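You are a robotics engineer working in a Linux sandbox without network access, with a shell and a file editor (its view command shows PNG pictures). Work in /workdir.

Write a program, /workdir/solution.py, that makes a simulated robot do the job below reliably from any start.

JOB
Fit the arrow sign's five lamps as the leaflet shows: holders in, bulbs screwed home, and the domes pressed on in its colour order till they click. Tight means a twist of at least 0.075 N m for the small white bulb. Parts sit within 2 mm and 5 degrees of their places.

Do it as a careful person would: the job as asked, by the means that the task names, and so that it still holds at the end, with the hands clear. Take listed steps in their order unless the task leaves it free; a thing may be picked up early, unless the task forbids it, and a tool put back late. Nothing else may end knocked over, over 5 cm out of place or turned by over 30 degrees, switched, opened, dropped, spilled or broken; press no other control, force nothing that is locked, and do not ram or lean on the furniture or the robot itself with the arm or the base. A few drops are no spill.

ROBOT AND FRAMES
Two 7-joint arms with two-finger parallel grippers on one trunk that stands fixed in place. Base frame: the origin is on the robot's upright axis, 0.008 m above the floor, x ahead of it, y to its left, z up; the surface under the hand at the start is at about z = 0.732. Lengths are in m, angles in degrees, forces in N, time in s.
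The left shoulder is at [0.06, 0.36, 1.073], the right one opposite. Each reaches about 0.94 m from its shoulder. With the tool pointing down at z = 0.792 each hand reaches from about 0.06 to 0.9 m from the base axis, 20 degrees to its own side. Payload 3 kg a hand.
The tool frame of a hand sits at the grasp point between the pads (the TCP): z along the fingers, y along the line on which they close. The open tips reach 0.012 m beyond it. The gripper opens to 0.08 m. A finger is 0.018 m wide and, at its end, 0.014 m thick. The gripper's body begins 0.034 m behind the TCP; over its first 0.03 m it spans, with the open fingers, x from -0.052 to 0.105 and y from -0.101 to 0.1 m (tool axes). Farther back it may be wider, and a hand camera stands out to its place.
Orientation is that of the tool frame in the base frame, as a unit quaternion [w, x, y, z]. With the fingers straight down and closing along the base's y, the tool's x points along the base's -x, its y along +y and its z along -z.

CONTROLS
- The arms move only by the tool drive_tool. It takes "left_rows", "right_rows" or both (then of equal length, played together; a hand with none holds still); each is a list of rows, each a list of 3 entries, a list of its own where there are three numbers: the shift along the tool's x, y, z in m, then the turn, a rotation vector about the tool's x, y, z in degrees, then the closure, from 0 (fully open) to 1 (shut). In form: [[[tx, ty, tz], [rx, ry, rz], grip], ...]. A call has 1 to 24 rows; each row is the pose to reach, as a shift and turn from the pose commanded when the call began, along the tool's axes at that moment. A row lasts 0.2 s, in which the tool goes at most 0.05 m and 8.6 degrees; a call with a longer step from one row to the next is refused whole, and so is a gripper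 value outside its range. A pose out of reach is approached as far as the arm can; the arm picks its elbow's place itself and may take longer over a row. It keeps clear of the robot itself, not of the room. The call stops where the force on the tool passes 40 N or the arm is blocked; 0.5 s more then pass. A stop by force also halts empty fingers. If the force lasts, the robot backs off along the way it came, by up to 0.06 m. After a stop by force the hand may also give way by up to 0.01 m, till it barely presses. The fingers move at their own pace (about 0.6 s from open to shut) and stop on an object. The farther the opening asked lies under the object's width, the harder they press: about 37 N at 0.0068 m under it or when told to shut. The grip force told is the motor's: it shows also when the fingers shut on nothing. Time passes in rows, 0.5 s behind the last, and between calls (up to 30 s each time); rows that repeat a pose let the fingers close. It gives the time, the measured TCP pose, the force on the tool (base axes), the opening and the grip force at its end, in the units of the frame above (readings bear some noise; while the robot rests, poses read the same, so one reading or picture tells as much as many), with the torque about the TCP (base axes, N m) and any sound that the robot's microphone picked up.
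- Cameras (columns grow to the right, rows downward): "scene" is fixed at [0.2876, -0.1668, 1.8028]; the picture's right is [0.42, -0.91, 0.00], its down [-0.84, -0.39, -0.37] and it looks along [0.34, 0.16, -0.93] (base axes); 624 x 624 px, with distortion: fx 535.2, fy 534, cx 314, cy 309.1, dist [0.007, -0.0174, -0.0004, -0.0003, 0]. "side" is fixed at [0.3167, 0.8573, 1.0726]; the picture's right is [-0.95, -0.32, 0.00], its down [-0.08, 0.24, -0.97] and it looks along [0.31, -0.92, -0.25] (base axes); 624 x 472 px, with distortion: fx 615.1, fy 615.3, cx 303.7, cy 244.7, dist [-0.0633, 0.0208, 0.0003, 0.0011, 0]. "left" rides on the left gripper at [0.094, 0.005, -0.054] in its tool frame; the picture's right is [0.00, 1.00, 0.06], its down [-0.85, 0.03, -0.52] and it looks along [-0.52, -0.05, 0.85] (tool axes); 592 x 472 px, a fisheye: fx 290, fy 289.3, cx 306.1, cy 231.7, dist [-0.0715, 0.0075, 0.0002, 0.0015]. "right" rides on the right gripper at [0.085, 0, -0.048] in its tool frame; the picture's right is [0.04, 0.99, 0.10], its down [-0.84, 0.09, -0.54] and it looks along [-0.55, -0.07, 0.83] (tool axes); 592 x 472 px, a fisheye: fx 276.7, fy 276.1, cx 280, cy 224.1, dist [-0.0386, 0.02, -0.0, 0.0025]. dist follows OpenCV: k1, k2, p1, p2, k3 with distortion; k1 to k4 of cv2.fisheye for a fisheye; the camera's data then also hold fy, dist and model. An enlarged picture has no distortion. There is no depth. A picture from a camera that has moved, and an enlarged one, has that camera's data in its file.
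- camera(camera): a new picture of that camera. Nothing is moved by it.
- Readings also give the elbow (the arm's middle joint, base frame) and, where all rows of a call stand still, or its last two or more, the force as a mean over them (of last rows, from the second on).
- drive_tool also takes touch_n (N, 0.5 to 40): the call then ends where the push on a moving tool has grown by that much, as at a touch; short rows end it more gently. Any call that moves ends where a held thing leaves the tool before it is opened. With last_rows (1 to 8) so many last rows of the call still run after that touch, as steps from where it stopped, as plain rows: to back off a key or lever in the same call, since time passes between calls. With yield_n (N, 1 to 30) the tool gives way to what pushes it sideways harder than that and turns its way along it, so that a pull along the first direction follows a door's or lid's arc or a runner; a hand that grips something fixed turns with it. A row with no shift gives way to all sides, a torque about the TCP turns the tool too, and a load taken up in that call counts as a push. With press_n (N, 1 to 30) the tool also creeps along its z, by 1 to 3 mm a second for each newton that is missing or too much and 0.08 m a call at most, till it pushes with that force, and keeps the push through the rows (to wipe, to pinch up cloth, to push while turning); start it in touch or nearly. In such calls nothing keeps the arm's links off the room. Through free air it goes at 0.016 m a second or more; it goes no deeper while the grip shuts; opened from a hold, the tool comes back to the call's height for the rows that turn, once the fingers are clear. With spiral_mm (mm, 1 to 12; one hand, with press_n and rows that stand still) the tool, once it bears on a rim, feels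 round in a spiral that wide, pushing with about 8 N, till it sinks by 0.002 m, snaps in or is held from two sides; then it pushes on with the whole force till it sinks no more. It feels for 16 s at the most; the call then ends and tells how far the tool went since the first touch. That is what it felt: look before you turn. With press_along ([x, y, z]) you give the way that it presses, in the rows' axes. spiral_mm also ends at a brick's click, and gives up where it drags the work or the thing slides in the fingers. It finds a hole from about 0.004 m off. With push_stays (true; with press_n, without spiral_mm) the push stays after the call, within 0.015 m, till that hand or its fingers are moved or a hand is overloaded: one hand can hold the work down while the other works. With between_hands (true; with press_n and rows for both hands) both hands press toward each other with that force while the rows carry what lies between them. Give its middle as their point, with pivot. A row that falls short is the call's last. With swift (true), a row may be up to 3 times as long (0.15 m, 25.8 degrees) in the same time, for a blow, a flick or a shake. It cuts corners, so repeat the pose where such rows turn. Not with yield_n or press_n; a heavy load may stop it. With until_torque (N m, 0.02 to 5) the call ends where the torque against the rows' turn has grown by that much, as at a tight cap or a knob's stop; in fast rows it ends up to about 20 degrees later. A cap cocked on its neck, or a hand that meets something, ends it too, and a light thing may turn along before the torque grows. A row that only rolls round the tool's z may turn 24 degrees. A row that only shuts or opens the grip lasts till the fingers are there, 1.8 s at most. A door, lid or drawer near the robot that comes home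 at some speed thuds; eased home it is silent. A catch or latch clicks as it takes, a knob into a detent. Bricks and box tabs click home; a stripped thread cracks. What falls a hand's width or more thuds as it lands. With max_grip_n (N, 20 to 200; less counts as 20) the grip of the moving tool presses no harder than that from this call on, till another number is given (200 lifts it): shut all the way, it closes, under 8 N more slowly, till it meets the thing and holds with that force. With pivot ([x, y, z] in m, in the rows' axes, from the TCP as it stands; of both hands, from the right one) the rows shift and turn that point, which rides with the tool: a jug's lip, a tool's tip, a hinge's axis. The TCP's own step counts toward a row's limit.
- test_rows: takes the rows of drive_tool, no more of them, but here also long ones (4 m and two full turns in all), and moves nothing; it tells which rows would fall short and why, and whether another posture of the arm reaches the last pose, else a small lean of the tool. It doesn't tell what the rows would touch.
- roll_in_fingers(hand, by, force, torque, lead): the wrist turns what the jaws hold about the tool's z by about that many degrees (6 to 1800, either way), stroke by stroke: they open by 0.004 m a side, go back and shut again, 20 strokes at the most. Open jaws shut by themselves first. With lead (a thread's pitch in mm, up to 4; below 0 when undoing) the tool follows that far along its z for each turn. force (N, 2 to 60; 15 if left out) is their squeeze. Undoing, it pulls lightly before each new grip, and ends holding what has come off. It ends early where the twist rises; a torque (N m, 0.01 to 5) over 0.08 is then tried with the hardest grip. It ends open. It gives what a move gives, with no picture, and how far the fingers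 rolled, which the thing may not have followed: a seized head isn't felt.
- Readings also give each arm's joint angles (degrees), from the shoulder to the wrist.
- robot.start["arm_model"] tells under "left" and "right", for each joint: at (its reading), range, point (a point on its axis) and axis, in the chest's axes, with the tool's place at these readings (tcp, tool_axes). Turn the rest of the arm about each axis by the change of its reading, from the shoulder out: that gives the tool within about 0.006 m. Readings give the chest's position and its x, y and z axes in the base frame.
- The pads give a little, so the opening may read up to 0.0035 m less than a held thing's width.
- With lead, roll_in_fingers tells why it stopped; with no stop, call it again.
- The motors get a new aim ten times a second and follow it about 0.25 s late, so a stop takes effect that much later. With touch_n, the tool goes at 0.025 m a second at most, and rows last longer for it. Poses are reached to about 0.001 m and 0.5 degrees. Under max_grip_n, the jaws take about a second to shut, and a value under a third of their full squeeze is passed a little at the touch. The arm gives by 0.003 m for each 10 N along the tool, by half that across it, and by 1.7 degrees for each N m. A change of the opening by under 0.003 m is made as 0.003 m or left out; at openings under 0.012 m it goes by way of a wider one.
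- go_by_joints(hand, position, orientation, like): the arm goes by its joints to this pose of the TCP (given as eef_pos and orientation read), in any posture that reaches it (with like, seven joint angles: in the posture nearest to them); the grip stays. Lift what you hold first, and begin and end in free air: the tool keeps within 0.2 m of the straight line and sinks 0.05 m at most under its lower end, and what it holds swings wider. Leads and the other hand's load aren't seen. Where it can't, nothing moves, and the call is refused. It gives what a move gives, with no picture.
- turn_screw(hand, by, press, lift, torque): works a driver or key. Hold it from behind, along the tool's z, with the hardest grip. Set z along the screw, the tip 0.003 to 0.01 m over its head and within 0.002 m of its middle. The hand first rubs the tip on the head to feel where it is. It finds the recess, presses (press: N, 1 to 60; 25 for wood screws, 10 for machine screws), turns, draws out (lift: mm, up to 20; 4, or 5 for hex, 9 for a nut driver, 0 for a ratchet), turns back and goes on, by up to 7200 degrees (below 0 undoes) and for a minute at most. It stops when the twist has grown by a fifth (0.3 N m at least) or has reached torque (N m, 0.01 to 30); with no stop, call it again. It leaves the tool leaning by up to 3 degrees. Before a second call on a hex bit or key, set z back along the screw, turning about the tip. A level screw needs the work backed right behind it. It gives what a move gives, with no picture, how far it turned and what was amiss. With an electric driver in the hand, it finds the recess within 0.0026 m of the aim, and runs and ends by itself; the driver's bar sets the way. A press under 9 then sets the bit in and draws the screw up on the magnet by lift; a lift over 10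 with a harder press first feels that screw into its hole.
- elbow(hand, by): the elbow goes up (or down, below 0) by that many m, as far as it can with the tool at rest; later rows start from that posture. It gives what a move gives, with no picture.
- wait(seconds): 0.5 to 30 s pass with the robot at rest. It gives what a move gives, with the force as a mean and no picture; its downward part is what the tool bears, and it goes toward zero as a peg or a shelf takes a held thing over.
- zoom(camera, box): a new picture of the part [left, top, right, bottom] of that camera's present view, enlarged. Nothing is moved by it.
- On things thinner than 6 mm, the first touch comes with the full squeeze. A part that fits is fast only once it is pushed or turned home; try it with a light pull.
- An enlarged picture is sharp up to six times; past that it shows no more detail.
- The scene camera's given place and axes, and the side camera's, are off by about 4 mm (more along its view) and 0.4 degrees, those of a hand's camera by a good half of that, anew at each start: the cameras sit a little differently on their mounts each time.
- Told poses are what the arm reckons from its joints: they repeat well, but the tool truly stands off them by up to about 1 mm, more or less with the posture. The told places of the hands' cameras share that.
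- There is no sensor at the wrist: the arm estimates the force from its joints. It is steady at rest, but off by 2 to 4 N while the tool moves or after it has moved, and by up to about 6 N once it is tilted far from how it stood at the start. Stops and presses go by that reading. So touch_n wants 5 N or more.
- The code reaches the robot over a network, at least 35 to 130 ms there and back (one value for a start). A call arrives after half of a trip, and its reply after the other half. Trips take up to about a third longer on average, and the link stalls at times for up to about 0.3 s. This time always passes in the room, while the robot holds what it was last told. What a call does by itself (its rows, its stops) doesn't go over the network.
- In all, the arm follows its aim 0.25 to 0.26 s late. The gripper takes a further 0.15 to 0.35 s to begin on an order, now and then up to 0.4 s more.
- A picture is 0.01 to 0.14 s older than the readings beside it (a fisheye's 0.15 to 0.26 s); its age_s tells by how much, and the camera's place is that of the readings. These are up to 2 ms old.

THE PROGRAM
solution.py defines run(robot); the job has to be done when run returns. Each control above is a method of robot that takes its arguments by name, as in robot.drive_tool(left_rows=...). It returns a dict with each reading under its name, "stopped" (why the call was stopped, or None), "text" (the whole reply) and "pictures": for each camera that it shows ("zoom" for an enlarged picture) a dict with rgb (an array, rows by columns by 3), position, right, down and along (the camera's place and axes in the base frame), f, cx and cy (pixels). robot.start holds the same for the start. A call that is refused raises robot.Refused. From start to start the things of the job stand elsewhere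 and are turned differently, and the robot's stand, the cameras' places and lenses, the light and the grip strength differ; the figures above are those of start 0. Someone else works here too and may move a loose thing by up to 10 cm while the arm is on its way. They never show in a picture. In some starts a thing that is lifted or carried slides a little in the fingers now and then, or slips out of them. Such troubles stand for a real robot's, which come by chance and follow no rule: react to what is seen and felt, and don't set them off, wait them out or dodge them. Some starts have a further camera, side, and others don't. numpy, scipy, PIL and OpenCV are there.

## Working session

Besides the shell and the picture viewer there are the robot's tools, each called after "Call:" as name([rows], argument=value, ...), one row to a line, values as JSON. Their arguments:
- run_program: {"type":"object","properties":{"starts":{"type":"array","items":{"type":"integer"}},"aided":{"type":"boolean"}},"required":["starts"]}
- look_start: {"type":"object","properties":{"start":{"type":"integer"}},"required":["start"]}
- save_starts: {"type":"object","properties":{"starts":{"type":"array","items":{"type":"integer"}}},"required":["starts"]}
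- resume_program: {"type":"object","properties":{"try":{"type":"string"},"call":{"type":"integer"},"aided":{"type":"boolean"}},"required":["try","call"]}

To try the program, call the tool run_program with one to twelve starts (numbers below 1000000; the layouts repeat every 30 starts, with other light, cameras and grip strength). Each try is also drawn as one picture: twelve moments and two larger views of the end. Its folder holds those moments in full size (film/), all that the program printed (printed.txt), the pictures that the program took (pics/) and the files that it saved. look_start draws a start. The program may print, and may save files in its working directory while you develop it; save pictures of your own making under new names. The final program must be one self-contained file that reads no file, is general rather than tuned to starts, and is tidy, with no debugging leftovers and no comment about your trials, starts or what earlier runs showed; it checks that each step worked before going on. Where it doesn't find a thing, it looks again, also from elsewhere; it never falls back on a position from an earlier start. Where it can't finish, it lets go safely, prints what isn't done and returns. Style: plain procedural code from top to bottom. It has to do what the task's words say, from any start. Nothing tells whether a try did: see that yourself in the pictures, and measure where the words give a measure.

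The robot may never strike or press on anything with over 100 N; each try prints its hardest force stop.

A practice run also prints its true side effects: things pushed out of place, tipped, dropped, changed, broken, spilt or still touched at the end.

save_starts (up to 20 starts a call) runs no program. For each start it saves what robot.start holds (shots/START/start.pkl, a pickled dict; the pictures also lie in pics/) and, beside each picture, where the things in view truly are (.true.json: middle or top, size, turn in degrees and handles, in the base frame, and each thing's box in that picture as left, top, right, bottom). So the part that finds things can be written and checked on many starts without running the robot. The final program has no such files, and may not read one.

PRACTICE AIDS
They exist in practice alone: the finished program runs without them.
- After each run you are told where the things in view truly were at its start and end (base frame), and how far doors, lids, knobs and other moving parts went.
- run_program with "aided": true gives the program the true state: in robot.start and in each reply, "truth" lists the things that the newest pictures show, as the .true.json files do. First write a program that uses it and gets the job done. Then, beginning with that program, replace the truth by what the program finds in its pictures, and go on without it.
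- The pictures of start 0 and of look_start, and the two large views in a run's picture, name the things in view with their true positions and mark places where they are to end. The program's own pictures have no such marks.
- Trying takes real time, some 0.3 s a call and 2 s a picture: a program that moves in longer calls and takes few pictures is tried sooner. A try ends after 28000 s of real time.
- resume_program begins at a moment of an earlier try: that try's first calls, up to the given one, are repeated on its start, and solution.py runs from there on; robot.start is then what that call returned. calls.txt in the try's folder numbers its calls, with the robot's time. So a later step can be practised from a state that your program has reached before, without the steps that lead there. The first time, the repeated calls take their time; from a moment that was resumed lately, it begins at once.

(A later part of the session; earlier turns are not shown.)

```bash
cd /workdir && cat src/e_fit.py src/f_sign.py src/g_parts.py
```

```text
# ---------------------------------------------------------------- fitting shapes to pictures

def hull_of(pixels):
    """Indices of the outermost pixels, in the order that has the inside on the left."""
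    return cv2.convexHull(pixels.astype(np.float32), returnPoints=False)[:, 0]


def covered(view, solids, pixels, margin):
    """Which pixels lie within a margin (in pixels) of the solids."""
    hit = np.zeros(len(pixels), bool)
    for solid in solids:
        corners = project(view, solid)
        corners = corners[hull_of(corners)]
        if len(corners) > 2:
            sides = unit(np.roll(corners, -1, axis=0) - corners)
            outward = np.c_[sides[:, 1], -sides[:, 0]]
            hit |= (pixels @ outward.T - np.sum(corners * outward, axis=1)).max(axis=1) < margin
    return hit


def hidden(view, solids, points):
    """Which points lie behind the solids or hard by them."""
    pixels, origin = project(view, points), eye(view)[:3, 3]
    margin = 1.2 * MM * view["f"] / np.linalg.norm(points - origin, axis=1)
    hit = np.zeros(len(points), bool)
    for solid in solids:
        in_line = covered(view, [solid], pixels, margin)
        if in_line.any():
            faces = ConvexHull(solid).equations
            faces = faces[faces[:, :3] @ origin + faces[:, 3] > 0]
            hit |= in_line & np.all(points @ faces[:, :3].T + faces[:, 3] < 1.2 * MM, axis=1)
    return hit


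def along_loop(view, loop, spacing):
    """Points spread evenly over a closed line as the view shows it, and their directions."""
    sides = np.roll(loop, -1, axis=0) - loop
    sight = unit(loop - eye(view)[:3, 3])
    marks = np.r_[0, np.cumsum(np.linalg.norm(sides - sight * np.sum(sides * sight, axis=1)[:, None], axis=1))]
    places = np.interp(np.arange(spacing / 2, marks[-1], spacing), marks, np.arange(len(marks)))
    side = np.minimum(places.astype(int), len(loop) - 1)
    return loop[side] + (places - side)[:, None] * sides[side], unit(sides[side])


def outline(view, solids, loops, screens, spacing):
    """The visible points of the solids' outline and of loops, with their outward normals in the picture.

    Loops are given as in SEAMS, and show where they face the camera.
    """
    points, directions = [], []
    for k, solid in enumerate(solids):
        on_loop, along = along_loop(view, solid[hull_of(project(view, solid))], spacing)
        free = ~covered(view, solids[:k] + solids[k + 1:], project(view, on_loop), 0.5)
        points.append(on_loop[free])
        directions.append(along[free])
    for loop, focus, sense in loops:
        on_loop, along = along_loop(view, loop, spacing)
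        free = sense * np.sum(unit(on_loop - focus) * unit(eye(view)[:3, 3] - on_loop), axis=1) > 0.15
        points.append(on_loop[free])
        directions.append(along[free])
    points, directions = np.concatenate(points), np.concatenate(directions)
    pixels = project(view, points)
    along = project(view, points + 0.1 * MM * directions) - pixels + 1e-9
    seen = in_picture(view, pixels, 4) & ~hidden(view, screens, points)
    return points[seen], pixels[seen], unit(np.c_[along[:, 1], -along[:, 0]])[seen]


@lru_cache(maxsize=5)
def tones(view):
    """The picture on a scale on which an edge is as strong in the shade as in the light."""
    return np.log(cv2.GaussianBlur(view["rgb"].astype(np.float32), (0, 0), 0.7) + 60)


def find_edges(view, points, pixels, normals, span, inside=None):
    """For each point of an outline the nearby edge, as a plane through the camera.

    With a map that is high inside the thing, its falling flank counts; else any step in colour.
    Returns the planes' normals, how far the points are from them, and how clear the edges are.
    """
    sight = points - eye(view)[:3, 3]
    pixel_size = np.linalg.norm(ray(view, pixels + normals) - unit(sight), axis=1) * np.linalg.norm(sight, axis=1)
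    reach = max(span / np.median(pixel_size), 2.0)
    pace = max(reach / 12, 0.5)
    offsets = np.arange(-16, 17) * pace
    sideways = np.c_[-normals[:, 1], normals[:, 0]]
    lines = pixels[:, None] + offsets[None, :, None] * normals[:, None]
    image, across = tones(view) if inside is None else inside, max(pace, 1.2) * normals[:, None]
    steps = np.mean([sample(image, lines + k * sideways[:, None] - across)
                     - sample(image, lines + k * sideways[:, None] + across) for k in (-1.5, 0, 1.5)], axis=0)
    steps = np.linalg.norm(steps, axis=2) if inside is None else np.maximum(steps, 0)
    before, at, after = steps[:, :-2], steps[:, 1:-1], steps[:, 2:]
    worth = ((at >= before) & (at > after)) * at ** 2 / (at ** 2 + 0.15 ** 2) * at ** 0.3
    best = np.argmax(worth * np.exp(-(offsets[1:-1] / reach) ** 2), axis=1)
    before, at, after, worth = (a[np.arange(len(best)), best] for a in (before, at, after, worth))
    offset = offsets[best + 1] + pace * np.clip(0.5 * (after - before) / (2 * at - before - after + 1e-6), -0.5, 0.5)
    found = pixels + offset[:, None] * normals
    planes = unit(np.cross(ray(view, found + sideways), ray(view, found)))
    clear = (worth > 0) * at ** 4 / (at ** 4 + 0.05 ** 4)
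    return planes, -np.sum(planes * sight, axis=1), clear


def solve(slopes, gaps, weights, span, so_far, spread):
    """One step of robust least squares, with each unknown held to its spread round nought."""
    step = np.zeros(len(spread))
    for _ in range(4):
        robust = weights / (1 + ((gaps - slopes @ step) / (0.4 * span)) ** 2) ** 2
        step = np.linalg.solve((slopes.T * robust) @ slopes + np.diag(spread ** -2.0),
                               (slopes.T * robust) @ gaps - so_far / spread ** 2)
    return step


# ---------------------------------------------------------------- the sign and the cameras' mounts

def redness(view):
    red, green, blue = cv2.split(tones(view))
    return np.minimum(red - 2 * green + blue, red - green)


def spot_sign(views):
    """The sign's rough pose and size, from the red rim in a plan made of the views; or None."""
    cell, height = 3 * MM, 0.77
    x, y = np.meshgrid(np.arange(0.15, 1.1, cell), np.arange(-0.7, 0.7, cell))
    points = np.stack([x, y, np.full_like(x, height)], axis=-1)
    total, count = np.zeros(x.shape, np.float32), np.zeros(x.shape, np.float32)
    for view in views:
        pixels = project(view, points)
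        weight = in_picture(view, pixels) / np.linalg.norm(points - eye(view)[:3, 3], axis=-1) ** 8
        total += weight * np.clip(sample(redness(view), pixels), -0.1, 0.5)
        count += weight
    plan = cv2.GaussianBlur(total / np.maximum(count, 1e-6), (0, 0), 1.2)
    found = []
    for yaw in range(-180, 180, 2):
        for size in (0.93, 0.965, 1.0, 1.035, 1.07):
            rim = np.zeros((171, 171), np.float32)
            for loop, value in ((SIGN_EDGE, 1), (SIGN_FACE, 0)):
                cv2.fillPoly(rim, [np.int32(8 * (apply(turn(Z * yaw), loop * size)[:, :2] / cell + 85))], value, shift=3)
            match = cv2.matchTemplate(plan, (rim - cv2.GaussianBlur(rim, (0, 0), 4)) / rim.sum(), cv2.TM_CCORR)
            _, score, _, (column, row) = cv2.minMaxLoc(match)
            found.append((score, shift(points[row + 85, column + 85]) @ turn(Z * yaw), size))
    score, pose, size = max(found, key=lambda f: f[0])
    return (pose, size) if score > 0.05 else None


def calibrate(finger_views, sign_views, pose, size):
    """Fit the sign's pose and size together with the errors of both cameras' mounts.

    The pads pin each camera to its hand, and the sign's white face pins the views to each other.
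    Returns the share of the face's edge that was found where it should be.
    """
    spread = np.array([20 * MM] * 3 + [5, 0.05] + [2 * MM, 2 * MM, 3 * MM, 0.25, 0.25, 0.25] * 2)
    unknowns = np.zeros(17)
    for span in MM * np.array([12, 8, 6, 4, 3, 2, 1.5, 1, 0.7, 0.5, 0.4]):
        bench["sign"], bench["size"] = shift(unknowns[:3]) @ pose @ turn(Z * unknowns[3]), size + unknowns[4]
        rows, agreeing = [], []
        for k, view in enumerate(finger_views + sign_views):
            of_sign = k >= len(finger_views)
            if of_sign:
                points, pixels, normals = outline(view, [], [(on_sign(SIGN_FACE), on_sign(-Z), 1)], view["hands"], 3.5 * MM)
                inside = -redness(view) if span > 1.8 * MM else tones(view)[..., 1].copy()
            else:
                pads, fingers = (placed(view["tool"], both_fingers(s, view["opening"])) for s in (PAD, FINGER))
                points, pixels, normals = outline(view, pads, [], fingers, 0.6 * MM)
                inside = -tones(view).max(axis=2)
            if len(points) < 10:
                continue
            planes, gaps, clear = find_edges(view, points, pixels, normals, span if of_sign else min(span, 5 * MM), inside)
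            slopes, arm = np.zeros((len(points), 17)), points - bench["sign"][:3, 3]
            if of_sign:
                slopes[:, :5] = np.c_[planes, np.radians(np.cross(arm, planes)[:, 2]), np.sum(planes * arm, axis=1)]
                agreeing.append(clear * (abs(gaps) < MM))
            first, own = 5 + 6 * HANDS.index(view["hand"]), planes @ eye(view)[:3, :3]
            slopes[:, first:first + 6] = -np.c_[own, np.radians(np.cross(apply(inverse(eye(view)), points), own))]
            sharpness = 0.25 if of_sign else 1.0
            rows.append((slopes * sharpness, gaps * sharpness, clear / (0.4 * MM) ** 2))
        if not agreeing:
            return 0.0
        unknowns += solve(*(np.concatenate(r) for r in zip(*rows)), span, unknowns, spread)
        for hand, error in zip(HANDS, unknowns[5:].reshape(2, 6)):
            rig["mount_error"][hand] = shift(error[:3]) @ turn(error[3:])
    return np.concatenate(agreeing).mean()


def on_sign(points):
    return apply(bench["sign"], np.asarray(points) * bench["size"])


def over_sign(point):
    return cv2.pointPolygonTest(np.float32(on_sign(SIGN_EDGE)[:, :2]), point[:2].tolist(), False) > 0


# ---------------------------------------------------------------- the bench as a height map

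MAP_REACH = 170


def shape_of(kind):
    return [solid * bench["size"] for solid in SHAPES[kind]]


def length_of(kind):
    return SHAPES[kind][-1][:, 2].max() * bench["size"]


def solids_of(part):
    return placed(part["pose"], shape_of(part["kind"]))


def middle_of(part):
    return apply(part["pose"], Z * length_of(part["kind"]) / 2)


def others(part):
    return [other for other in bench["parts"] if other is not part]


def relief(centre, parts):
    """Heights round a point, in cells of a millimetre: table, jig, leaflet and the given parts."""
    origin = np.r_[centre[:2] - MAP_REACH * MM, 0]
    steps = np.arange(2 * MAP_REACH + 1, dtype=np.float32) * MM
    back = inverse(bench["jig"])
    along, across = (row[0] * steps + row[1] * steps[:, None] + row @ np.r_[origin, 1] for row in back[:2])
    leaflet = np.maximum(across - bench["leaflet"], 0) * LEAFLET_SLOPE * (abs(along) < LEAFLET_HALF_WIDTH)
    heights = np.float32(bench["table"] + leaflet)
    solids = placed(bench["jig"], [solid * bench["size"] for solid in JIG])
    solids += [solid for part in parts for solid in solids_of(part)]
    for solid in sorted(solids, key=lambda s: s[:, 2].max()):
        cells = np.int32(np.round((solid - origin)[:, :2] / MM))
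        cv2.fillConvexPoly(heights, cv2.convexHull(cells), float(solid[:, 2].max()))
    return origin, heights


def height_over(ground, points):
    origin, heights = ground
    cells = np.clip(np.int32((points[..., :2] - origin[:2]) / MM + 0.5), 0, len(heights) - 1)
    return points[..., 2] - heights[cells[..., 1], cells[..., 0]]


def settled(kind, pose, ground):
    """The pose at the height at which the part touches the ground."""
    return shift(-Z * height_over(ground, apply(pose, np.concatenate(shape_of(kind)))).min()) @ pose


# ---------------------------------------------------------------- finding the parts

UPRIGHT, PROPPED, LYING, TOPPLED, INVERTED = (turn(Y * tilt) for tilt in (0, 62, 90, 155, 180))
POSTURES = {"holder": [(UPRIGHT, range(0, 90, 15)), (LYING, range(0, 360, 15)), (INVERTED, range(0, 90, 15))],
            "bulb": [(LYING, range(0, 180, 15)), (LYING, range(180, 360, 15)), (PROPPED, range(0, 360, 20)),
                     (UPRIGHT, [0])],
            "dome": [(UPRIGHT, [0]), (LYING, range(0, 360, 20)), (TOPPLED, range(0, 360, 30)), (INVERTED, [0])]}
KINDS = {"red": "dome", "yellow": "dome", "green": "dome", "blue": "dome", "black": "holder", "white": "bulb"}
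HUES = {"red": 357, "yellow": 43, "green": 130, "blue": 220}
# The mix of red, green and blue in which each colour stands out from the bench.
MARKS = {"red": (1, -1, 0), "yellow": (0.3, 0.7, -1), "green": (-0.8, 1, -0.2), "blue": (-0.7, -0.3, 1),
         "black": (-0.6, -0.3, -0.1), "white": (0, 0, 1), "face": (0, 1, 0)}
WHITE_MARKS = [(0.3, 0.3, 0.4), (1, 0, -1), (1, -1, 0)]
RESTING = np.array([10 * MM, 10 * MM, 2 * MM, 4, 4, 30])
TUMBLED = np.array([10 * MM, 10 * MM, 10 * MM, 20, 20, 20])
LEVEL = np.array([10 * MM, 10 * MM, 0.5 * MM, 0.05, 0.05, 30])
WELL_SEEN = 0.62


@lru_cache(maxsize=6)
def mark(view, colour):
    return tones(view) @ np.float32(MARKS[colour])


def colour_in(view, part):
    """Against the light or in deep shade any part, like a white one, may be lighter or darker than its background."""
    return "white" if view.get("poor_light") else part["colour"]


def part_outline(view, part, ground):
    """The points of a part's outline that neither a hand nor anything on the bench hides.

    With them come their weights: a bulb's bare screw shows poorly and counts for less.
    """
    head_on = angle_between(part["pose"][:3, 2], eye(view)[:3, 3] - middle_of(part)) < 80
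    seams = [(*placed(part["pose"], [loop * bench["size"], focus * bench["size"]]), sense)
             for loop, focus, sense in SEAMS[part["kind"]] if sense > 0 or head_on]
    points, pixels, normals = outline(view, solids_of(part), seams, view["hands"], length_of(part["kind"]) / 24)
    sight = points[:, None] + unit(eye(view)[:3, 3] - points)[:, None] * MM * np.arange(6, 90, 4)[:, None]
    free = height_over(ground, sight).min(axis=1) > 0
    on_screw = (part["kind"] == "bulb") & (apply(inverse(part["pose"]), points)[:, 2] < 15.4 * MM * bench["size"])
    return points[free], pixels[free], normals[free], np.where(on_screw, 0.4, 1.0)[free]


def fit(part, views, ground, spread=RESTING, axes=np.eye(3), spans=(3, 2, 1.5, 1, 0.7, 0.5)):
    """The part with its pose fitted to the views; spread is how far it may shift and turn along the axes."""
    middle, unknowns, fitted = middle_of(part), np.zeros(6), dict(part)
    for span in MM * np.array(spans):
        rows = []
        for view in views:
            points, pixels, normals, weights = part_outline(view, fitted, ground)
            if len(points) > 8:
                inside = None if colour_in(view, part) == "white" else mark(view, part["colour"])
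                planes, gaps, clear = find_edges(view, points, pixels, normals, span, inside)
                slopes = np.c_[planes @ axes, np.radians(np.cross(points - middle_of(fitted), planes)) @ axes]
                rows.append((slopes, gaps, weights * clear / (0.6 * MM) ** 2))
        if rows:
            unknowns += solve(*(np.concatenate(r) for r in zip(*rows)), span, unknowns, spread)
        fitted["pose"] = shift(axes @ unknowns[:3]) @ about(middle, axes @ unknowns[3:]) @ part["pose"]
    return fitted


@lru_cache(maxsize=6)
def edge_map(view, colour, blur):
    """The picture's edges as vectors at twice their angle, 1 long where clear; and the way that the colour fades."""
    slopes = []
    for mix in WHITE_MARKS if colour == "white" else [MARKS[colour]]:
        image = cv2.GaussianBlur(tones(view) @ np.float32(mix), (0, 0), blur + 0.01)
        slope = -(cv2.Sobel(image, cv2.CV_32F, 1, 0) + 1j * cv2.Sobel(image, cv2.CV_32F, 0, 1)) / 8
        faint = (0.005 if colour == "white" else 0.015) / (1 + blur)
        slopes.append(slope / np.sqrt(6 * np.median(abs(slope[::3, ::3])) ** 2 + faint ** 2))
    edges = sum(slope ** 2 for slope in slopes) / (1 + sum(abs(slope) ** 2 for slope in slopes))
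    return np.float32(np.dstack([edges.real, edges.imag, slopes[0].real, slopes[0].imag]))


def edge_match(view, colour, place, pixels, normals, weights):
    """For each set of pixels, how well the view has edges there that lie across the normals."""
    blur = max(round(0.7 * MM * view["f"] / np.linalg.norm(place - eye(view)[:3, 3]) - 0.9) / 2, 0)
    edges, (nx, ny) = sample(edge_map(view, colour, blur), pixels), normals.T
    matches = edges[..., 0] * (nx * nx - ny * ny) + edges[..., 1] * (2 * nx * ny)
    fading = colour == "white" or edges[..., 2] * nx + edges[..., 3] * ny > 0
    return np.clip(matches, -0.3, fading) @ weights / weights.sum()


def colour_name(rgb):
    hue, saturation, _ = cv2.cvtColor(np.float32([[rgb]]), cv2.COLOR_RGB2HSV)[0, 0]
    return "white" if saturation < 0.42 else min(HUES, key=lambda name: abs(wrap(hue - HUES[name])))


def has_colour(view, points, colour):
    rgb = np.median(sample(view["rgb"], project(view, points)[None])[0], axis=0)
    dark = rgb.max() < 0.6 * np.median(view["rgb"][::8, ::8].max(axis=2))
    return dark if colour == "black" else colour_name(rgb) == colour and not (dark and colour == "white")


def match_scores(part, offsets, view, ground):
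    """How well the view shows the part's outline when shifted by each of the offsets, and how much of it is in sight."""
    _, pixels, normals, weights = part_outline(view, part, ground)
    if len(pixels) < 20:
        return np.zeros(len(offsets)), 0.0
    middle = middle_of(part)
    moves = project(view, middle + offsets) - project(view, middle)
    return edge_match(view, colour_in(view, part), middle, pixels + moves[:, None], normals, weights), weights.sum()


def best_match(candidates, offsets, views, ground):
    """The score and the candidate, shifted by one of the offsets, whose outline matches the views best.

    The candidate is None where no view shows enough of it.
    """
    best = (0, None)
    for part in candidates:
        scores, amounts = zip(*(match_scores(part, offsets, view, ground) for view in views))
        if any(amounts):
            mean = np.average(scores, axis=0, weights=amounts)
            if best[1] is None or mean.max() > best[0]:
                best = (mean.max(), dict(part, pose=shift(offsets[mean.argmax()]) @ part["pose"]))
    return best


def support(part, views, ground):
    """How well the views show the part's outline (0 to 1); None if none shows enough of its place."""
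    scores, amounts = [], []
    for view in views:
        if in_picture(view, project(view, np.concatenate(solids_of(part)))).mean() > 0.6:
            shifted, amount = match_scores(part, grid(1.5 * MM, 7) @ eye(view)[:3, :3].T, view, ground)
            scores.append(shifted.max())
            amounts.append(amount)
    return np.average(scores, weights=amounts) if any(amounts) else None


def blobs(view, colour):
    """Places on the bench where something of the colour and of about the right size stands out."""
    width = 2 * shape_of(KINDS[colour])[-1][:, 0].max()
    steps = np.arange(-0.36, 0.36, width / 14)
    centre = on_level(view, [view["cx"], view["cy"]], bench["table"] + 6 * MM + width / 2)
    points = centre + np.stack(np.meshgrid(steps, steps, [0]), axis=-1)[:, :, 0]
    pixels = project(view, points)
    plan = cv2.medianBlur(sample(mark(view, colour), pixels), 5)
    narrow, wide = (cv2.morphologyEx(plan, cv2.MORPH_OPEN, cv2.getStructuringElement(cv2.MORPH_ELLIPSE, (n, n)))
                    for n in (7, 27))
    excess = cv2.GaussianBlur(narrow - wide, (0, 0), 4)
    peaks = (excess == cv2.dilate(excess, np.ones((9, 9)))) & (excess > (0.1 if colour == "white" else 0.22)) & in_picture(view, pixels, 10)
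    return points[peaks][np.argsort(-excess[peaks])][:24]


def loose_part(colour, middle, turned):
    kind = KINDS[colour]
    return dict(kind=kind, colour=colour, seat=None, pose=shift(middle) @ turned @ shift(-Z * length_of(kind) / 2))


def guesses(view, colour, place, ground):
    """For each posture, the pose resting on the table or the jig near a place whose outline matches the view best."""
    kind, found = KINDS[colour], []
    offsets = grid(0.27 * length_of(kind), 23)
    level = place[2] - np.median(height_over(ground, place + offsets))
    if level > bench["table"] + 40 * MM or over_sign(place):
        return []
    for posture, yaws in POSTURES[kind]:
        lowest = np.concatenate(solids_of(loose_part(colour, [0, 0, 0], posture)))[:, 2].min()
        middle = on_level(view, project(view, place), level - lowest)
        turned = [loose_part(colour, middle, turn(Z * yaw) @ posture) for yaw in yaws]
        found.append(best_match(turned, offsets, [view], ground))
    return [part for score, part in found if score > 0.45]


def leading(matches, count):
    return [part for _, part in sorted(matches, key=lambda match: -match[0])[:count] if part]


def tumbled_guesses(views, colour, place, ground):
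    """Poses of any tilt near a place: matched in the first view, then placed in depth and fitted by all."""
    across = grid(20 * MM, 37) @ eye(views[0])[:3, :3].T
    deeper, matches = np.outer(np.arange(-25, 21) * MM, unit(place - eye(views[0])[:3, 3])), []
    for tilt, roll in product(range(0, 181, 15), (0, 30, 60) if KINDS[colour] == "holder" else (0,)):
        count = 1 + int(22 * np.sin(np.radians(tilt)))
        for yaw in np.arange(count) * 360 / count:
            turned = loose_part(colour, place, turn(Z * yaw) @ turn(Y * tilt) @ turn(Z * roll))
            score, part = best_match([turned], across, views[:1], ground)
            if score > 0.25:
                matches.append(best_match([part], deeper, views, ground))
    return [fit(part, views, ground, TUMBLED, spans=(4, 3, 2, 1.5, 1, 0.7)) for part in leading(matches, 16)]


def levelled(part):
    """The part's pose, turned about its middle to stand or lie level."""
    upward = max(np.r_[part["pose"][:3, :3].T, -part["pose"][:3, :3].T], key=lambda axis: axis[2])
    return about(middle_of(part), swing(upward, Z)) @ part["pose"]


def fit_resting(part, views, ground):
    """Fit a loose part. On even ground it is level, unless it is a bulb tipped onto its screw or a dome on its crown."""
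    part = fit(part, views, ground, spans=(5, 4, 3, 2, 1.5, 1))
    corners = np.concatenate(solids_of(part))
    if over_sign(middle_of(part)) or np.ptp(corners[:, 2] - height_over(ground, corners)) > MM:
        return fit(part, views, ground, spans=(1, 0.7, 0.5))
    poses = [levelled(part)]
    if part["kind"] == "bulb":
        poses.append(about(middle_of(part), 13.5 * np.cross(poses[0][:3, 2], Z)) @ poses[0])
    if part["kind"] == "dome" and part["pose"][2, 2] < -0.4:
        poses.append(part["pose"])
    fits = [fit(dict(part, pose=settled(part["kind"], pose, ground)), views, ground, LEVEL) for pose in poses]
    return max(fits, key=lambda fitted: support(fitted, views, ground) or 0)


def best_fit(candidates, views, ground, enough=WELL_SEEN):
    """The candidate that the views bear out best, fitted; None if they bear out none."""
    fitted = [fit_resting(part, views, ground) for part in candidates]
    scores = [support(part, views, ground) or 0 for part in fitted]
    return fitted[np.argmax(scores)] if fitted and max(scores) > enough else None


def shows_new(view, place, colour, reach):
    """Whether a view shows the colour round a place, with no known part there and no hand in the way."""
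    known = [solid for part in bench["parts"] for solid in solids_of(part) if part["seat"] is None or part["colour"] == colour]
    return (has_colour(view, place + grid(reach, 7), colour)
            and not covered(view, known + view["hands"], project(view, place[None]), 1)[0])


def discover(views, colours):
    """Add the parts of these colours that the views show and that are not known yet."""
    for colour, view in product(colours, views):
        for place in blobs(view, colour):
            if shows_new(view, place, colour, 7 * MM):
                ground = relief(place, bench["parts"])
                showing = [v for v in views if in_picture(v, project(v, place), 10)]
                part = best_fit(guesses(view, colour, place, ground), showing, ground)
                if part and height_over(ground, middle_of(part)) > 0:
                    bench["parts"].append(part)


def is_new(part, views, ground):
    """Whether the views show much of a part, in its colour, where no other of its kind is."""
    gaps = [np.linalg.norm(middle_of(part) - middle_of(other)) for other in others(part) if other["kind"] == part["kind"]]
    return min(gaps, default=1) > 0.45 * length_of(part["kind"]) and all(
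        len(part_outline(view, part, ground)[0]) > 30
        and has_colour(view, 0.35 * middle_of(part) + 0.65 * solids_of(part)[-1], part["colour"]) for view in views)


def discover_on_sign(views, colour, places):
    """Add the part of this colour that the views show best at one of the places on the sign, if they show any."""
    matches = []
    for place in places:
        if any(shows_new(views[0], spot, colour, 4 * MM) for spot in place + grid(15 * MM, 4)):
            ground = relief(place, bench["parts"])
            matches += [(support(part, views, ground) or 0, part) for part in tumbled_guesses(views, colour, place, ground)
                        if is_new(part, views, ground)]
    bench["parts"] += leading([match for match in matches if match[0] > WELL_SEEN], 1)
```

```bash
cd /workdir && cat src/h_leaflet.py src/i_survey.py src/j_plan.py
```

```text
# ---------------------------------------------------------------- the leaflet

def arrow_on_leaflet(view):
    """Find the leaflet's drawing of the sign from above: five discs within a red arrow.

    Returns their colours from the tail to the point and the ray to the middle one; or None.
    """
    slope, cell = unit([0, 1, LEAFLET_SLOPE]), 0.5 * MM
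    along, up = np.meshgrid(np.arange(-0.28, 0.28, cell), np.arange(-0.03, 0.32, cell))
    foot = [0, bench["leaflet"], TABLE_LEVEL * bench["size"]]
    pixels = project(view, apply(bench["jig"], foot + along[..., None] * X + up[..., None] * slope))
    page = sample(view["rgb"], pixels)
    page = np.uint8(np.clip(page * (200 / np.median(page[100:-100, 200:-200], axis=(0, 1))), 0, 255))
    rim = cv2.GaussianBlur(redness(View(rgb=page)), (0, 0), 2)
    strong = np.uint8(cv2.cvtColor(page, cv2.COLOR_RGB2HSV)[..., 1] > 115)
    strong = cv2.erode(strong, cv2.getStructuringElement(cv2.MORPH_ELLIPSE, (13, 13)))
    _, labels, _, centres = cv2.connectedComponentsWithStats(strong)
    discs, seats, edge, face = (points[:, :2] @ [1, 1j] for points in (centres[1:], SEATS, SIGN_EDGE, SIGN_FACE))
    best, found = 0.04, None
    for first in discs:
        for last in discs[abs(discs - first) > 60]:
            scale = (last - first) / (seats[-1] - seats[0])
            misses = abs(discs - (first + scale * (seats - seats[0]))[:, None])
            if misses.min(axis=1).max() > 0.04 * abs(last - first):
                continue
            lines = [first + scale * (np.linspace(corners, np.roll(corners, 1), 12) - seats[0])
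                     for corners in ((edge + face) / 2, 2.5 * edge - 1.5 * face)]
            on_rim, outside = (sample(rim, np.dstack([line.real, line.imag])) for line in lines)
            if np.percentile(on_rim - outside, 30) > best:
                best, masks = np.percentile(on_rim - outside, 30), [labels == k + 1 for k in misses.argmin(axis=1)]
                found = [colour_name(np.median(page[mask], axis=0)) for mask in masks], ray(view, pixels[masks[2]].mean(axis=0))
    return found


def crossing(origins, rays):
    """The point nearest to all the rays."""
    across = [np.eye(3) - np.outer(along, along) for along in rays]
    return np.linalg.solve(sum(across), sum(a @ origin for a, origin in zip(across, origins)))


# ---------------------------------------------------------------- looking over the bench

def look_from(hand, target, yaw, back, up, radius):
    pose = viewpoint(hand, target, yaw, back, up)
    stand_aside(OTHER[hand], pose[1, 3])
    travel(hand, pose)
    return look(hand, target, radius)


def scan(offset, far_yaw):
    """Overlapping views of the jig and of the table round it, each hand taking its own side."""
    views = []
    for hand in HANDS:
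        outward = SIDE[hand] * np.sign(bench["jig"][1, 0])
        for across, yaw, alongs in ((-0.13, 0, (0.41, 0.25, 0.09)), (0.12, far_yaw, (0.07, 0.23, 0.39))):
            for along in alongs:
                target = apply(bench["jig"], [outward * (along + offset), across - offset * (across < 0), TABLE_LEVEL])
                views.append(look_from(hand, target, -yaw * SIDE[hand], 0.07, 0.33, 0.2))
    return views


def find_sign():
    """Spot the sign from where the hands are; failing that, from higher up."""
    views = [make_view(hand, rig["robot"].start["pictures"][hand]) for hand in HANDS]
    for x in (0.5, 0.68, None):
        spotted = spot_sign(views)
        if spotted:
            return spotted
        views = []
        for hand in HANDS if x else []:
            go(hand, tool_pose([x, 0.22 * SIDE[hand], 1.15], 0))
            views.append(make_view(hand, call("camera", camera=hand)["pictures"][hand]))
    raise RuntimeError("the sign was not found")


def survey():
    """Find the sign, true up the cameras and list the parts."""
    pose, size = find_sign()
    bench.update(jig=pose, size=size, table=pose[2, 3] + TABLE_LEVEL, leaflet=LEAFLET_FOOT)
    finger_views = []
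    for hand in HANDS:
        go(hand, tool_pose([0.4, 0.45 * SIDE[hand], pose[2, 3] + 0.25], 0))
        for width in (0.03, FULL_OPENING):
            set_jaws(hand, width)
            call("wait", seconds=0.5)
            finger_views.append(look(hand, measured(hand)[:3, 3], width / 2 + 0.02))
    views = scan(0, 100)
    if calibrate(finger_views, views, pose, size) < 0.7:
        views += scan(0.05, 50)
        if calibrate(finger_views, views, *(spot_sign(views) or (pose, size))) < 0.6:
            raise RuntimeError("the sign could not be measured")
    bench.update(jig=bench["sign"], table=on_sign(Z * TABLE_LEVEL)[2])
    discover(views, KINDS)


def read_leaflet():
    """The domes' colours from tail to point, once two views agree on them. They also tell where the leaflet stands."""
    readings = []
    for hand, yaw, back in (("left", -25, 0.22), ("right", 20, 0.22), ("right", 0, 0.16), ("left", -10, 0.28)):
        view = look_from(hand, apply(bench["jig"], [0.06, bench["leaflet"] + 0.05, 0.05]), yaw, back, 0.22, 0.19)
        reading = arrow_on_leaflet(view)
        if reading and "white" not in reading[0]:
            for colours, sight, origin in readings:
                if colours == reading[0]:
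                    disc = crossing([origin, eye(view)[:3, 3]], [sight, reading[1]])
                    bench["leaflet"] = apply(inverse(bench["jig"]), disc)[1] - (disc[2] - bench["table"]) / LEAFLET_SLOPE
                    return colours
            readings.append((*reading, eye(view)[:3, 3]))
    raise RuntimeError("the leaflet could not be read")


def loose_parts():
    return [part for part in bench["parts"] if part["seat"] is None]


def missing_colours():
    known = [part["colour"] for part in bench["parts"] + list(rig["held"].values()) if part]
    return [colour for colour in KINDS if known.count(colour) < bench["needed"].count(colour)]


def forget(part):
    bench["parts"] = others(part)
    bench["lost"].append(middle_of(part))


def refresh(view, but=None):
    """Bring the list of loose parts up to date with what a view shows."""
    for part in loose_parts():
        if part is not but and in_picture(view, project(view, middle_of(part)), 30):
            score = support(part, [view], relief(middle_of(part), others(part)))
            if score is not None and score < 0.45:
                forget(part)
    discover([view], missing_colours())


def nearer_hand(place):
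    return "left" if place[1] > 0 else "right"


def look_for_lost():
    """Look round the places where parts were last known, from two sides if need be."""
    while bench["lost"] and missing_colours():
        place = np.r_[bench["lost"].pop()[:2], bench["table"]]
        hand = nearer_hand(place)
        for yaw, up in ((10, 0.27), (110, 0.33)):
            if missing_colours():
                discover([look_from(hand, place, -yaw * SIDE[hand], 0.06, up, 0.62 * up)], missing_colours())
    bench["lost"] = []


def look_on_sign():
    """Look along the sign, from above and from the side, for missing parts that have fallen on it."""
    for middle in SEATS[[1, 4]]:
        if missing_colours():
            target = on_sign(middle)
            hand = nearer_hand(target)
            views = [look_from(hand, target, -yaw * SIDE[hand], back, up, 0.16)
                     for yaw, back, up in ((100, 0.04, 0.3), (0, 0.19, 0.22))]
            places = on_sign(middle + MM * np.array(list(product(np.arange(-3, 3) * 36.75, (-18, 18), [20]))))
            for colour in missing_colours():
                discover_on_sign(views, colour, places)


def look_everywhere(round_number):
    """Survey the bench anew, each time from other places."""
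    bench["parts"] = [part for part in bench["parts"] if part["seat"] is not None]
    discover(scan(0.06 * (round_number % 3), (60, 110)[round_number % 2]), KINDS)
    look_on_sign()


# ---------------------------------------------------------------- choosing a grip
# A part is fitted from a grip on its head, along its axis. From a grip on its foot the other hand
# can take it that way. Any other grip only serves to carry it to a free spot.

HEAD = {"holder": 29.6 * MM, "bulb": 31 * MM, "dome": 34 * MM}
SQUEEZE = {"holder": 40, "bulb": 25, "dome": 45}
ALL_ROUND = range(0, 360, 15)
# Use, height on the axis (mm), width (mm), turns of the hand, how far that point is past the TCP (mm), cost.
GRIPS = {
    ("holder", "upright"): [("head", 24, 20, ALL_ROUND, [5.6], 0), ("carry", 26, 20, ALL_ROUND, [7, 10], 2)],
    ("holder", "inverted"): [("foot", 5, 21, [0, 90, 180, 270], [6], 0)],
    ("holder", "lying"): [("foot", 2.5, 21, [0], [4, 7], 0), ("carry", 5, 21, [0, 180], [4, 7, 12, 16], 0),
                          ("carry", 21, 20, [0, 180], [4, 7], 0), ("carry", 14.8, 30, [90, 270], [4, 9], 0.5),
                          ("carry", 26, 20, [0, 180], [7, 10], 2)],
    ("bulb", "upright"): [("head", 27, 21, ALL_ROUND, [4], 0)],
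    ("bulb", "inverted"): [("foot", 8, 13, ALL_ROUND, [7], 0)],
    ("bulb", "lying"): [("foot", 4.5, 13, [0], [3, 7], 0), ("carry", 5, 13, [0, 180], [3, 7], 0.3),
                        ("carry", 27.5, 21, [0, 180], [4, 7], 0),
                        ("carry", 27.5, 24, [20, 160, 200, 340], [4, 7], 0.6),
                        ("carry", 28.5, 30, [40, 140, 220, 320], [4, 7], 1.5),
                        ("carry", 20.5, 41, [90, 270], [4, 7], 1), ("carry", 20.5, 41, [80, 100, 260, 280], [4], 2)],
    ("dome", "upright"): [("head", 30, 44, ALL_ROUND, [4], 0)],
    ("dome", "inverted"): [("foot", 5, 46, ALL_ROUND, [2], 0)],
    ("dome", "lying"): [("foot", 6, 46, [0], [3], 0), ("carry", 22, 45, [0, 180], [3], 0)],
}
USE_COST = {"head": 0, "foot": 1, "carry": 4}
GAP_COST = {5: 0, 3: 0.6, 2: 3.2, 1: 7}


def spread_over(solids, spacing):
    """Points all over solids that were stacked from rectangles."""
    points = []
    for solid in solids:
        layers = solid.reshape(-1, 4, 3)
        for lower, upper in zip(layers, layers[1:]):
            for layer in np.linspace(lower, upper, 2 + int(abs(upper - lower).max() / spacing / 2)):
                xs, ys = (np.linspace(a, b, 2 + int(abs(b - a) / spacing)) for a, b in zip(layer[0, :2], layer[3, :2]))
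                points += [[x, y, layer[0, 2]] for x in xs for y in ys]
    return np.array(points)


FINGER_POINTS = spread_over(PAD + FINGER, 5 * MM)
BODY_POINTS = spread_over(PALM + PLUG, 14 * MM)
CAMERA_POINTS = spread_over(CAMERA, 14 * MM)


def widened(ground):
    """The height map with everything on it grown by so many millimetres."""
    origin, heights = ground
    return {n: (origin, cv2.dilate(heights, cv2.getStructuringElement(cv2.MORPH_ELLIPSE, (2 * n + 1, 2 * n + 1))))
            for n in (1, 2, 3, 5, 12)}


def body_of(hand, pose):
    return apply(pose, np.r_[BODY_POINTS, CAMERA_POINTS + rig["mount"][hand][:3, 3]])


def room_for(hand, pose, width, maps):
    """The gap (mm) that the open fingers can leave to either side, and the cost of its tightness; or None."""
    body = body_of(hand, pose)
    if height_over(maps[5], body).min() < 4 * MM:
        return None
    for gap, cost in GAP_COST.items():
        fingers = apply(pose, np.concatenate(both_fingers([FINGER_POINTS], width + 2 * (gap + 0.5) * MM)))
        if height_over(maps[gap], fingers).min() > 1.2 * MM:
            return gap + 0.5, cost + (height_over(maps[12], body).min() < 9 * MM)
    return None


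def wrist_cost(hand, pose):
    return (wrap(yaw_and_lean(pose)[0] - middle_yaw(hand, pose[:3, 3])) / 170) ** 2


def possible_grips(part):
    """Every grip in the table for a part as it lies: use, pose of the tool, width and cost."""
    axis = part["pose"][:3, 2]
    if abs(axis[2]) > 0.75:
        posture, frame = ("upright", turn(Y * 180)) if axis[2] > 0 else ("inverted", np.eye(4))
    else:
        level = unit(np.cross(Z, axis))
        posture, frame = "lying", np.eye(4)
        frame[:3, :3] = part["pose"][:3, :3].T @ np.c_[-axis, level, np.cross(-axis, level)]
    leans = [(roll, pitch) for roll in ((0, -7, 7, -14, 14) if posture == "lying" else (0,))
             for pitch in (0, -10, 10, -20, 20, -30, 30, -40, 40)]
    for use, height, width, twists, depths, cost in GRIPS[part["kind"], posture]:
        centre = part["pose"] @ shift(Z * height * MM * bench["size"]) @ frame
        for twist in twists:
            for roll, pitch in leans:
                pose = centre @ turn(Z * twist) @ turn(X * roll) @ turn(Y * pitch)
                serves = pitch == 0 or (use == "foot" and posture == "lying" and -30 <= pitch < 0)
                awkward = cost + abs(roll) / 14 + 16 * (1 + pose[2, 2])
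                for k, depth in enumerate(depths):
                    for aside in (0, -4, 4) if use == "carry" and height > 10 else (0,):
                        yield (use if serves else "carry", pose @ shift([aside * MM, 0, -depth * MM]),
                               width * MM * bench["size"], awkward + 0.8 * k + abs(aside) / 5)


def choose_grip(part, hands, fitters, obstacles):
    """The best grip by one of the hands on a part that one of the fitters is to fit; or None."""
    options = []
    for use, pose, width, cost in possible_grips(part):
        for hand in hands:
            served = use if (hand if use == "head" else OTHER[hand]) in fitters else "carry"
            options.append(dict(hand=hand, use=served, pose=pose, width=width, cost=cost + USE_COST[served]))
    maps, best = widened(relief(middle_of(part), [other for other in obstacles if other is not part])), None
    for grip in sorted(options, key=lambda option: option["cost"]):
        hand, pose = grip["hand"], grip["pose"]
        if best and grip["cost"] >= best["cost"]:
            break
        room = pose[2, 2] < -0.78 and reaches(hand, pose, 4 * MM) and room_for(hand, pose, grip["width"], maps)
        if room:
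            change = np.linalg.norm(turn_of(inverse(rig["aim"][hand]) @ pose)) if len(hands) == 1 else 0
            grip["cost"] += room[1] + wrist_cost(hand, pose) + min(change / 50, 0.8)
            grip["cost"] += max(0, 1 - (ARM_LENGTH - stretch(hand, pose)) / 0.025)
            grip["cost"] += 2 * sum(abs(pose - failed)[:3, :3].max() < 0.3 and abs(pose - failed)[:3, 3].max() < 0.01
                                    for failed in bench["failed"])
            if not best or grip["cost"] < best["cost"]:
                best = dict(grip, part=part, fitters=fitters, opening=grip["width"] + 2 * room[0] * MM)
    return best


def choose_push(part, hands, fitters, obstacles):
    """The push with the shut fingers, across a part's axis, after which it is best gripped; or None."""
    rest = [other for other in obstacles if other is not part]
    ground, corners, pushes = relief(middle_of(part), rest), np.concatenate(solids_of(part)), []
    maps, body = widened(ground), solids_of(part)[-1].mean(axis=0)
    for side, distance in product((90, -90), MM * np.array([14, 22, 30])):
        heading = bearing(part["pose"][:3, 2]) + side
        ahead = turn(Z * heading)[:3, 0]
        if height_over(ground, corners + np.linspace(0, distance, 6)[:, None, None] * ahead).min() < -4 * MM:
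            continue
        after = choose_grip(dict(part, pose=shift(distance * ahead) @ part["pose"]), HANDS, fitters, rest)
        touching = body + ahead * (((corners - body) @ ahead).min() - FINGER_THICKNESS)
        for hand, yaw, height in product(hands if after else [], (heading + 90, heading - 90), (7, 11, 14, 16, 18)):
            poses = [tool_pose(touching + s * ahead + Z * height * MM, yaw) for s in np.linspace(-4 * MM, distance, 6)]
            rooms = [reaches(hand, pose, 4 * MM) and room_for(hand, pose, 0, maps) for pose in poses]
            if all(rooms):
                cost = after["cost"] + 2 + height / 10 + max(room[1] for room in rooms) / 2 + wrist_cost(hand, poses[0])
                pushes.append(dict(hand=hand, use="push", pose=poses[0], end=poses[-1], opening=0, cost=cost,
                                   part=part, fitters=fitters))
    return cheapest(pushes)


def cheapest(grips):
    return min(filter(None, grips), key=lambda grip: grip["cost"], default=None)


def best_grip(parts, fitters, obstacles, choose=choose_grip):
    return cheapest([choose(part, HANDS, fitters, obstacles) for part in parts])


def next_grip(colour, fitters):
    """The best grip on a loose part of the colour; or None.

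    Whatever has fallen on the sign comes first. If the parts of the colour are all hemmed in,
    it is a grip on a part that is in the way, or a push that frees one.
    """
    stray = cheapest([choose_grip(part, HANDS, fitters if part["colour"] == colour else [], bench["parts"])
                      for part in loose_parts() if over_sign(middle_of(part))])
    if stray:
        return stray
    wanted = [part for part in loose_parts() if part["colour"] == colour]
    grip = best_grip(wanted, fitters, bench["parts"])
    if grip and grip["cost"] < 9:
        return grip
    eased = best_grip(wanted, fitters, wanted + seated_parts())
    if eased and (not grip or eased["cost"] < grip["cost"] - 2):
        gaps = [(np.linalg.norm(middle_of(part) - middle_of(eased["part"])), part) for part in loose_parts()]
        for gap, part in sorted(gaps, key=lambda entry: entry[0]):
            clearing = gap < 0.14 and part["colour"] != colour and best_grip([part], [], bench["parts"])
            if clearing:
                return clearing
    return cheapest([grip, best_grip(wanted, fitters, bench["parts"], choose_push)])
```

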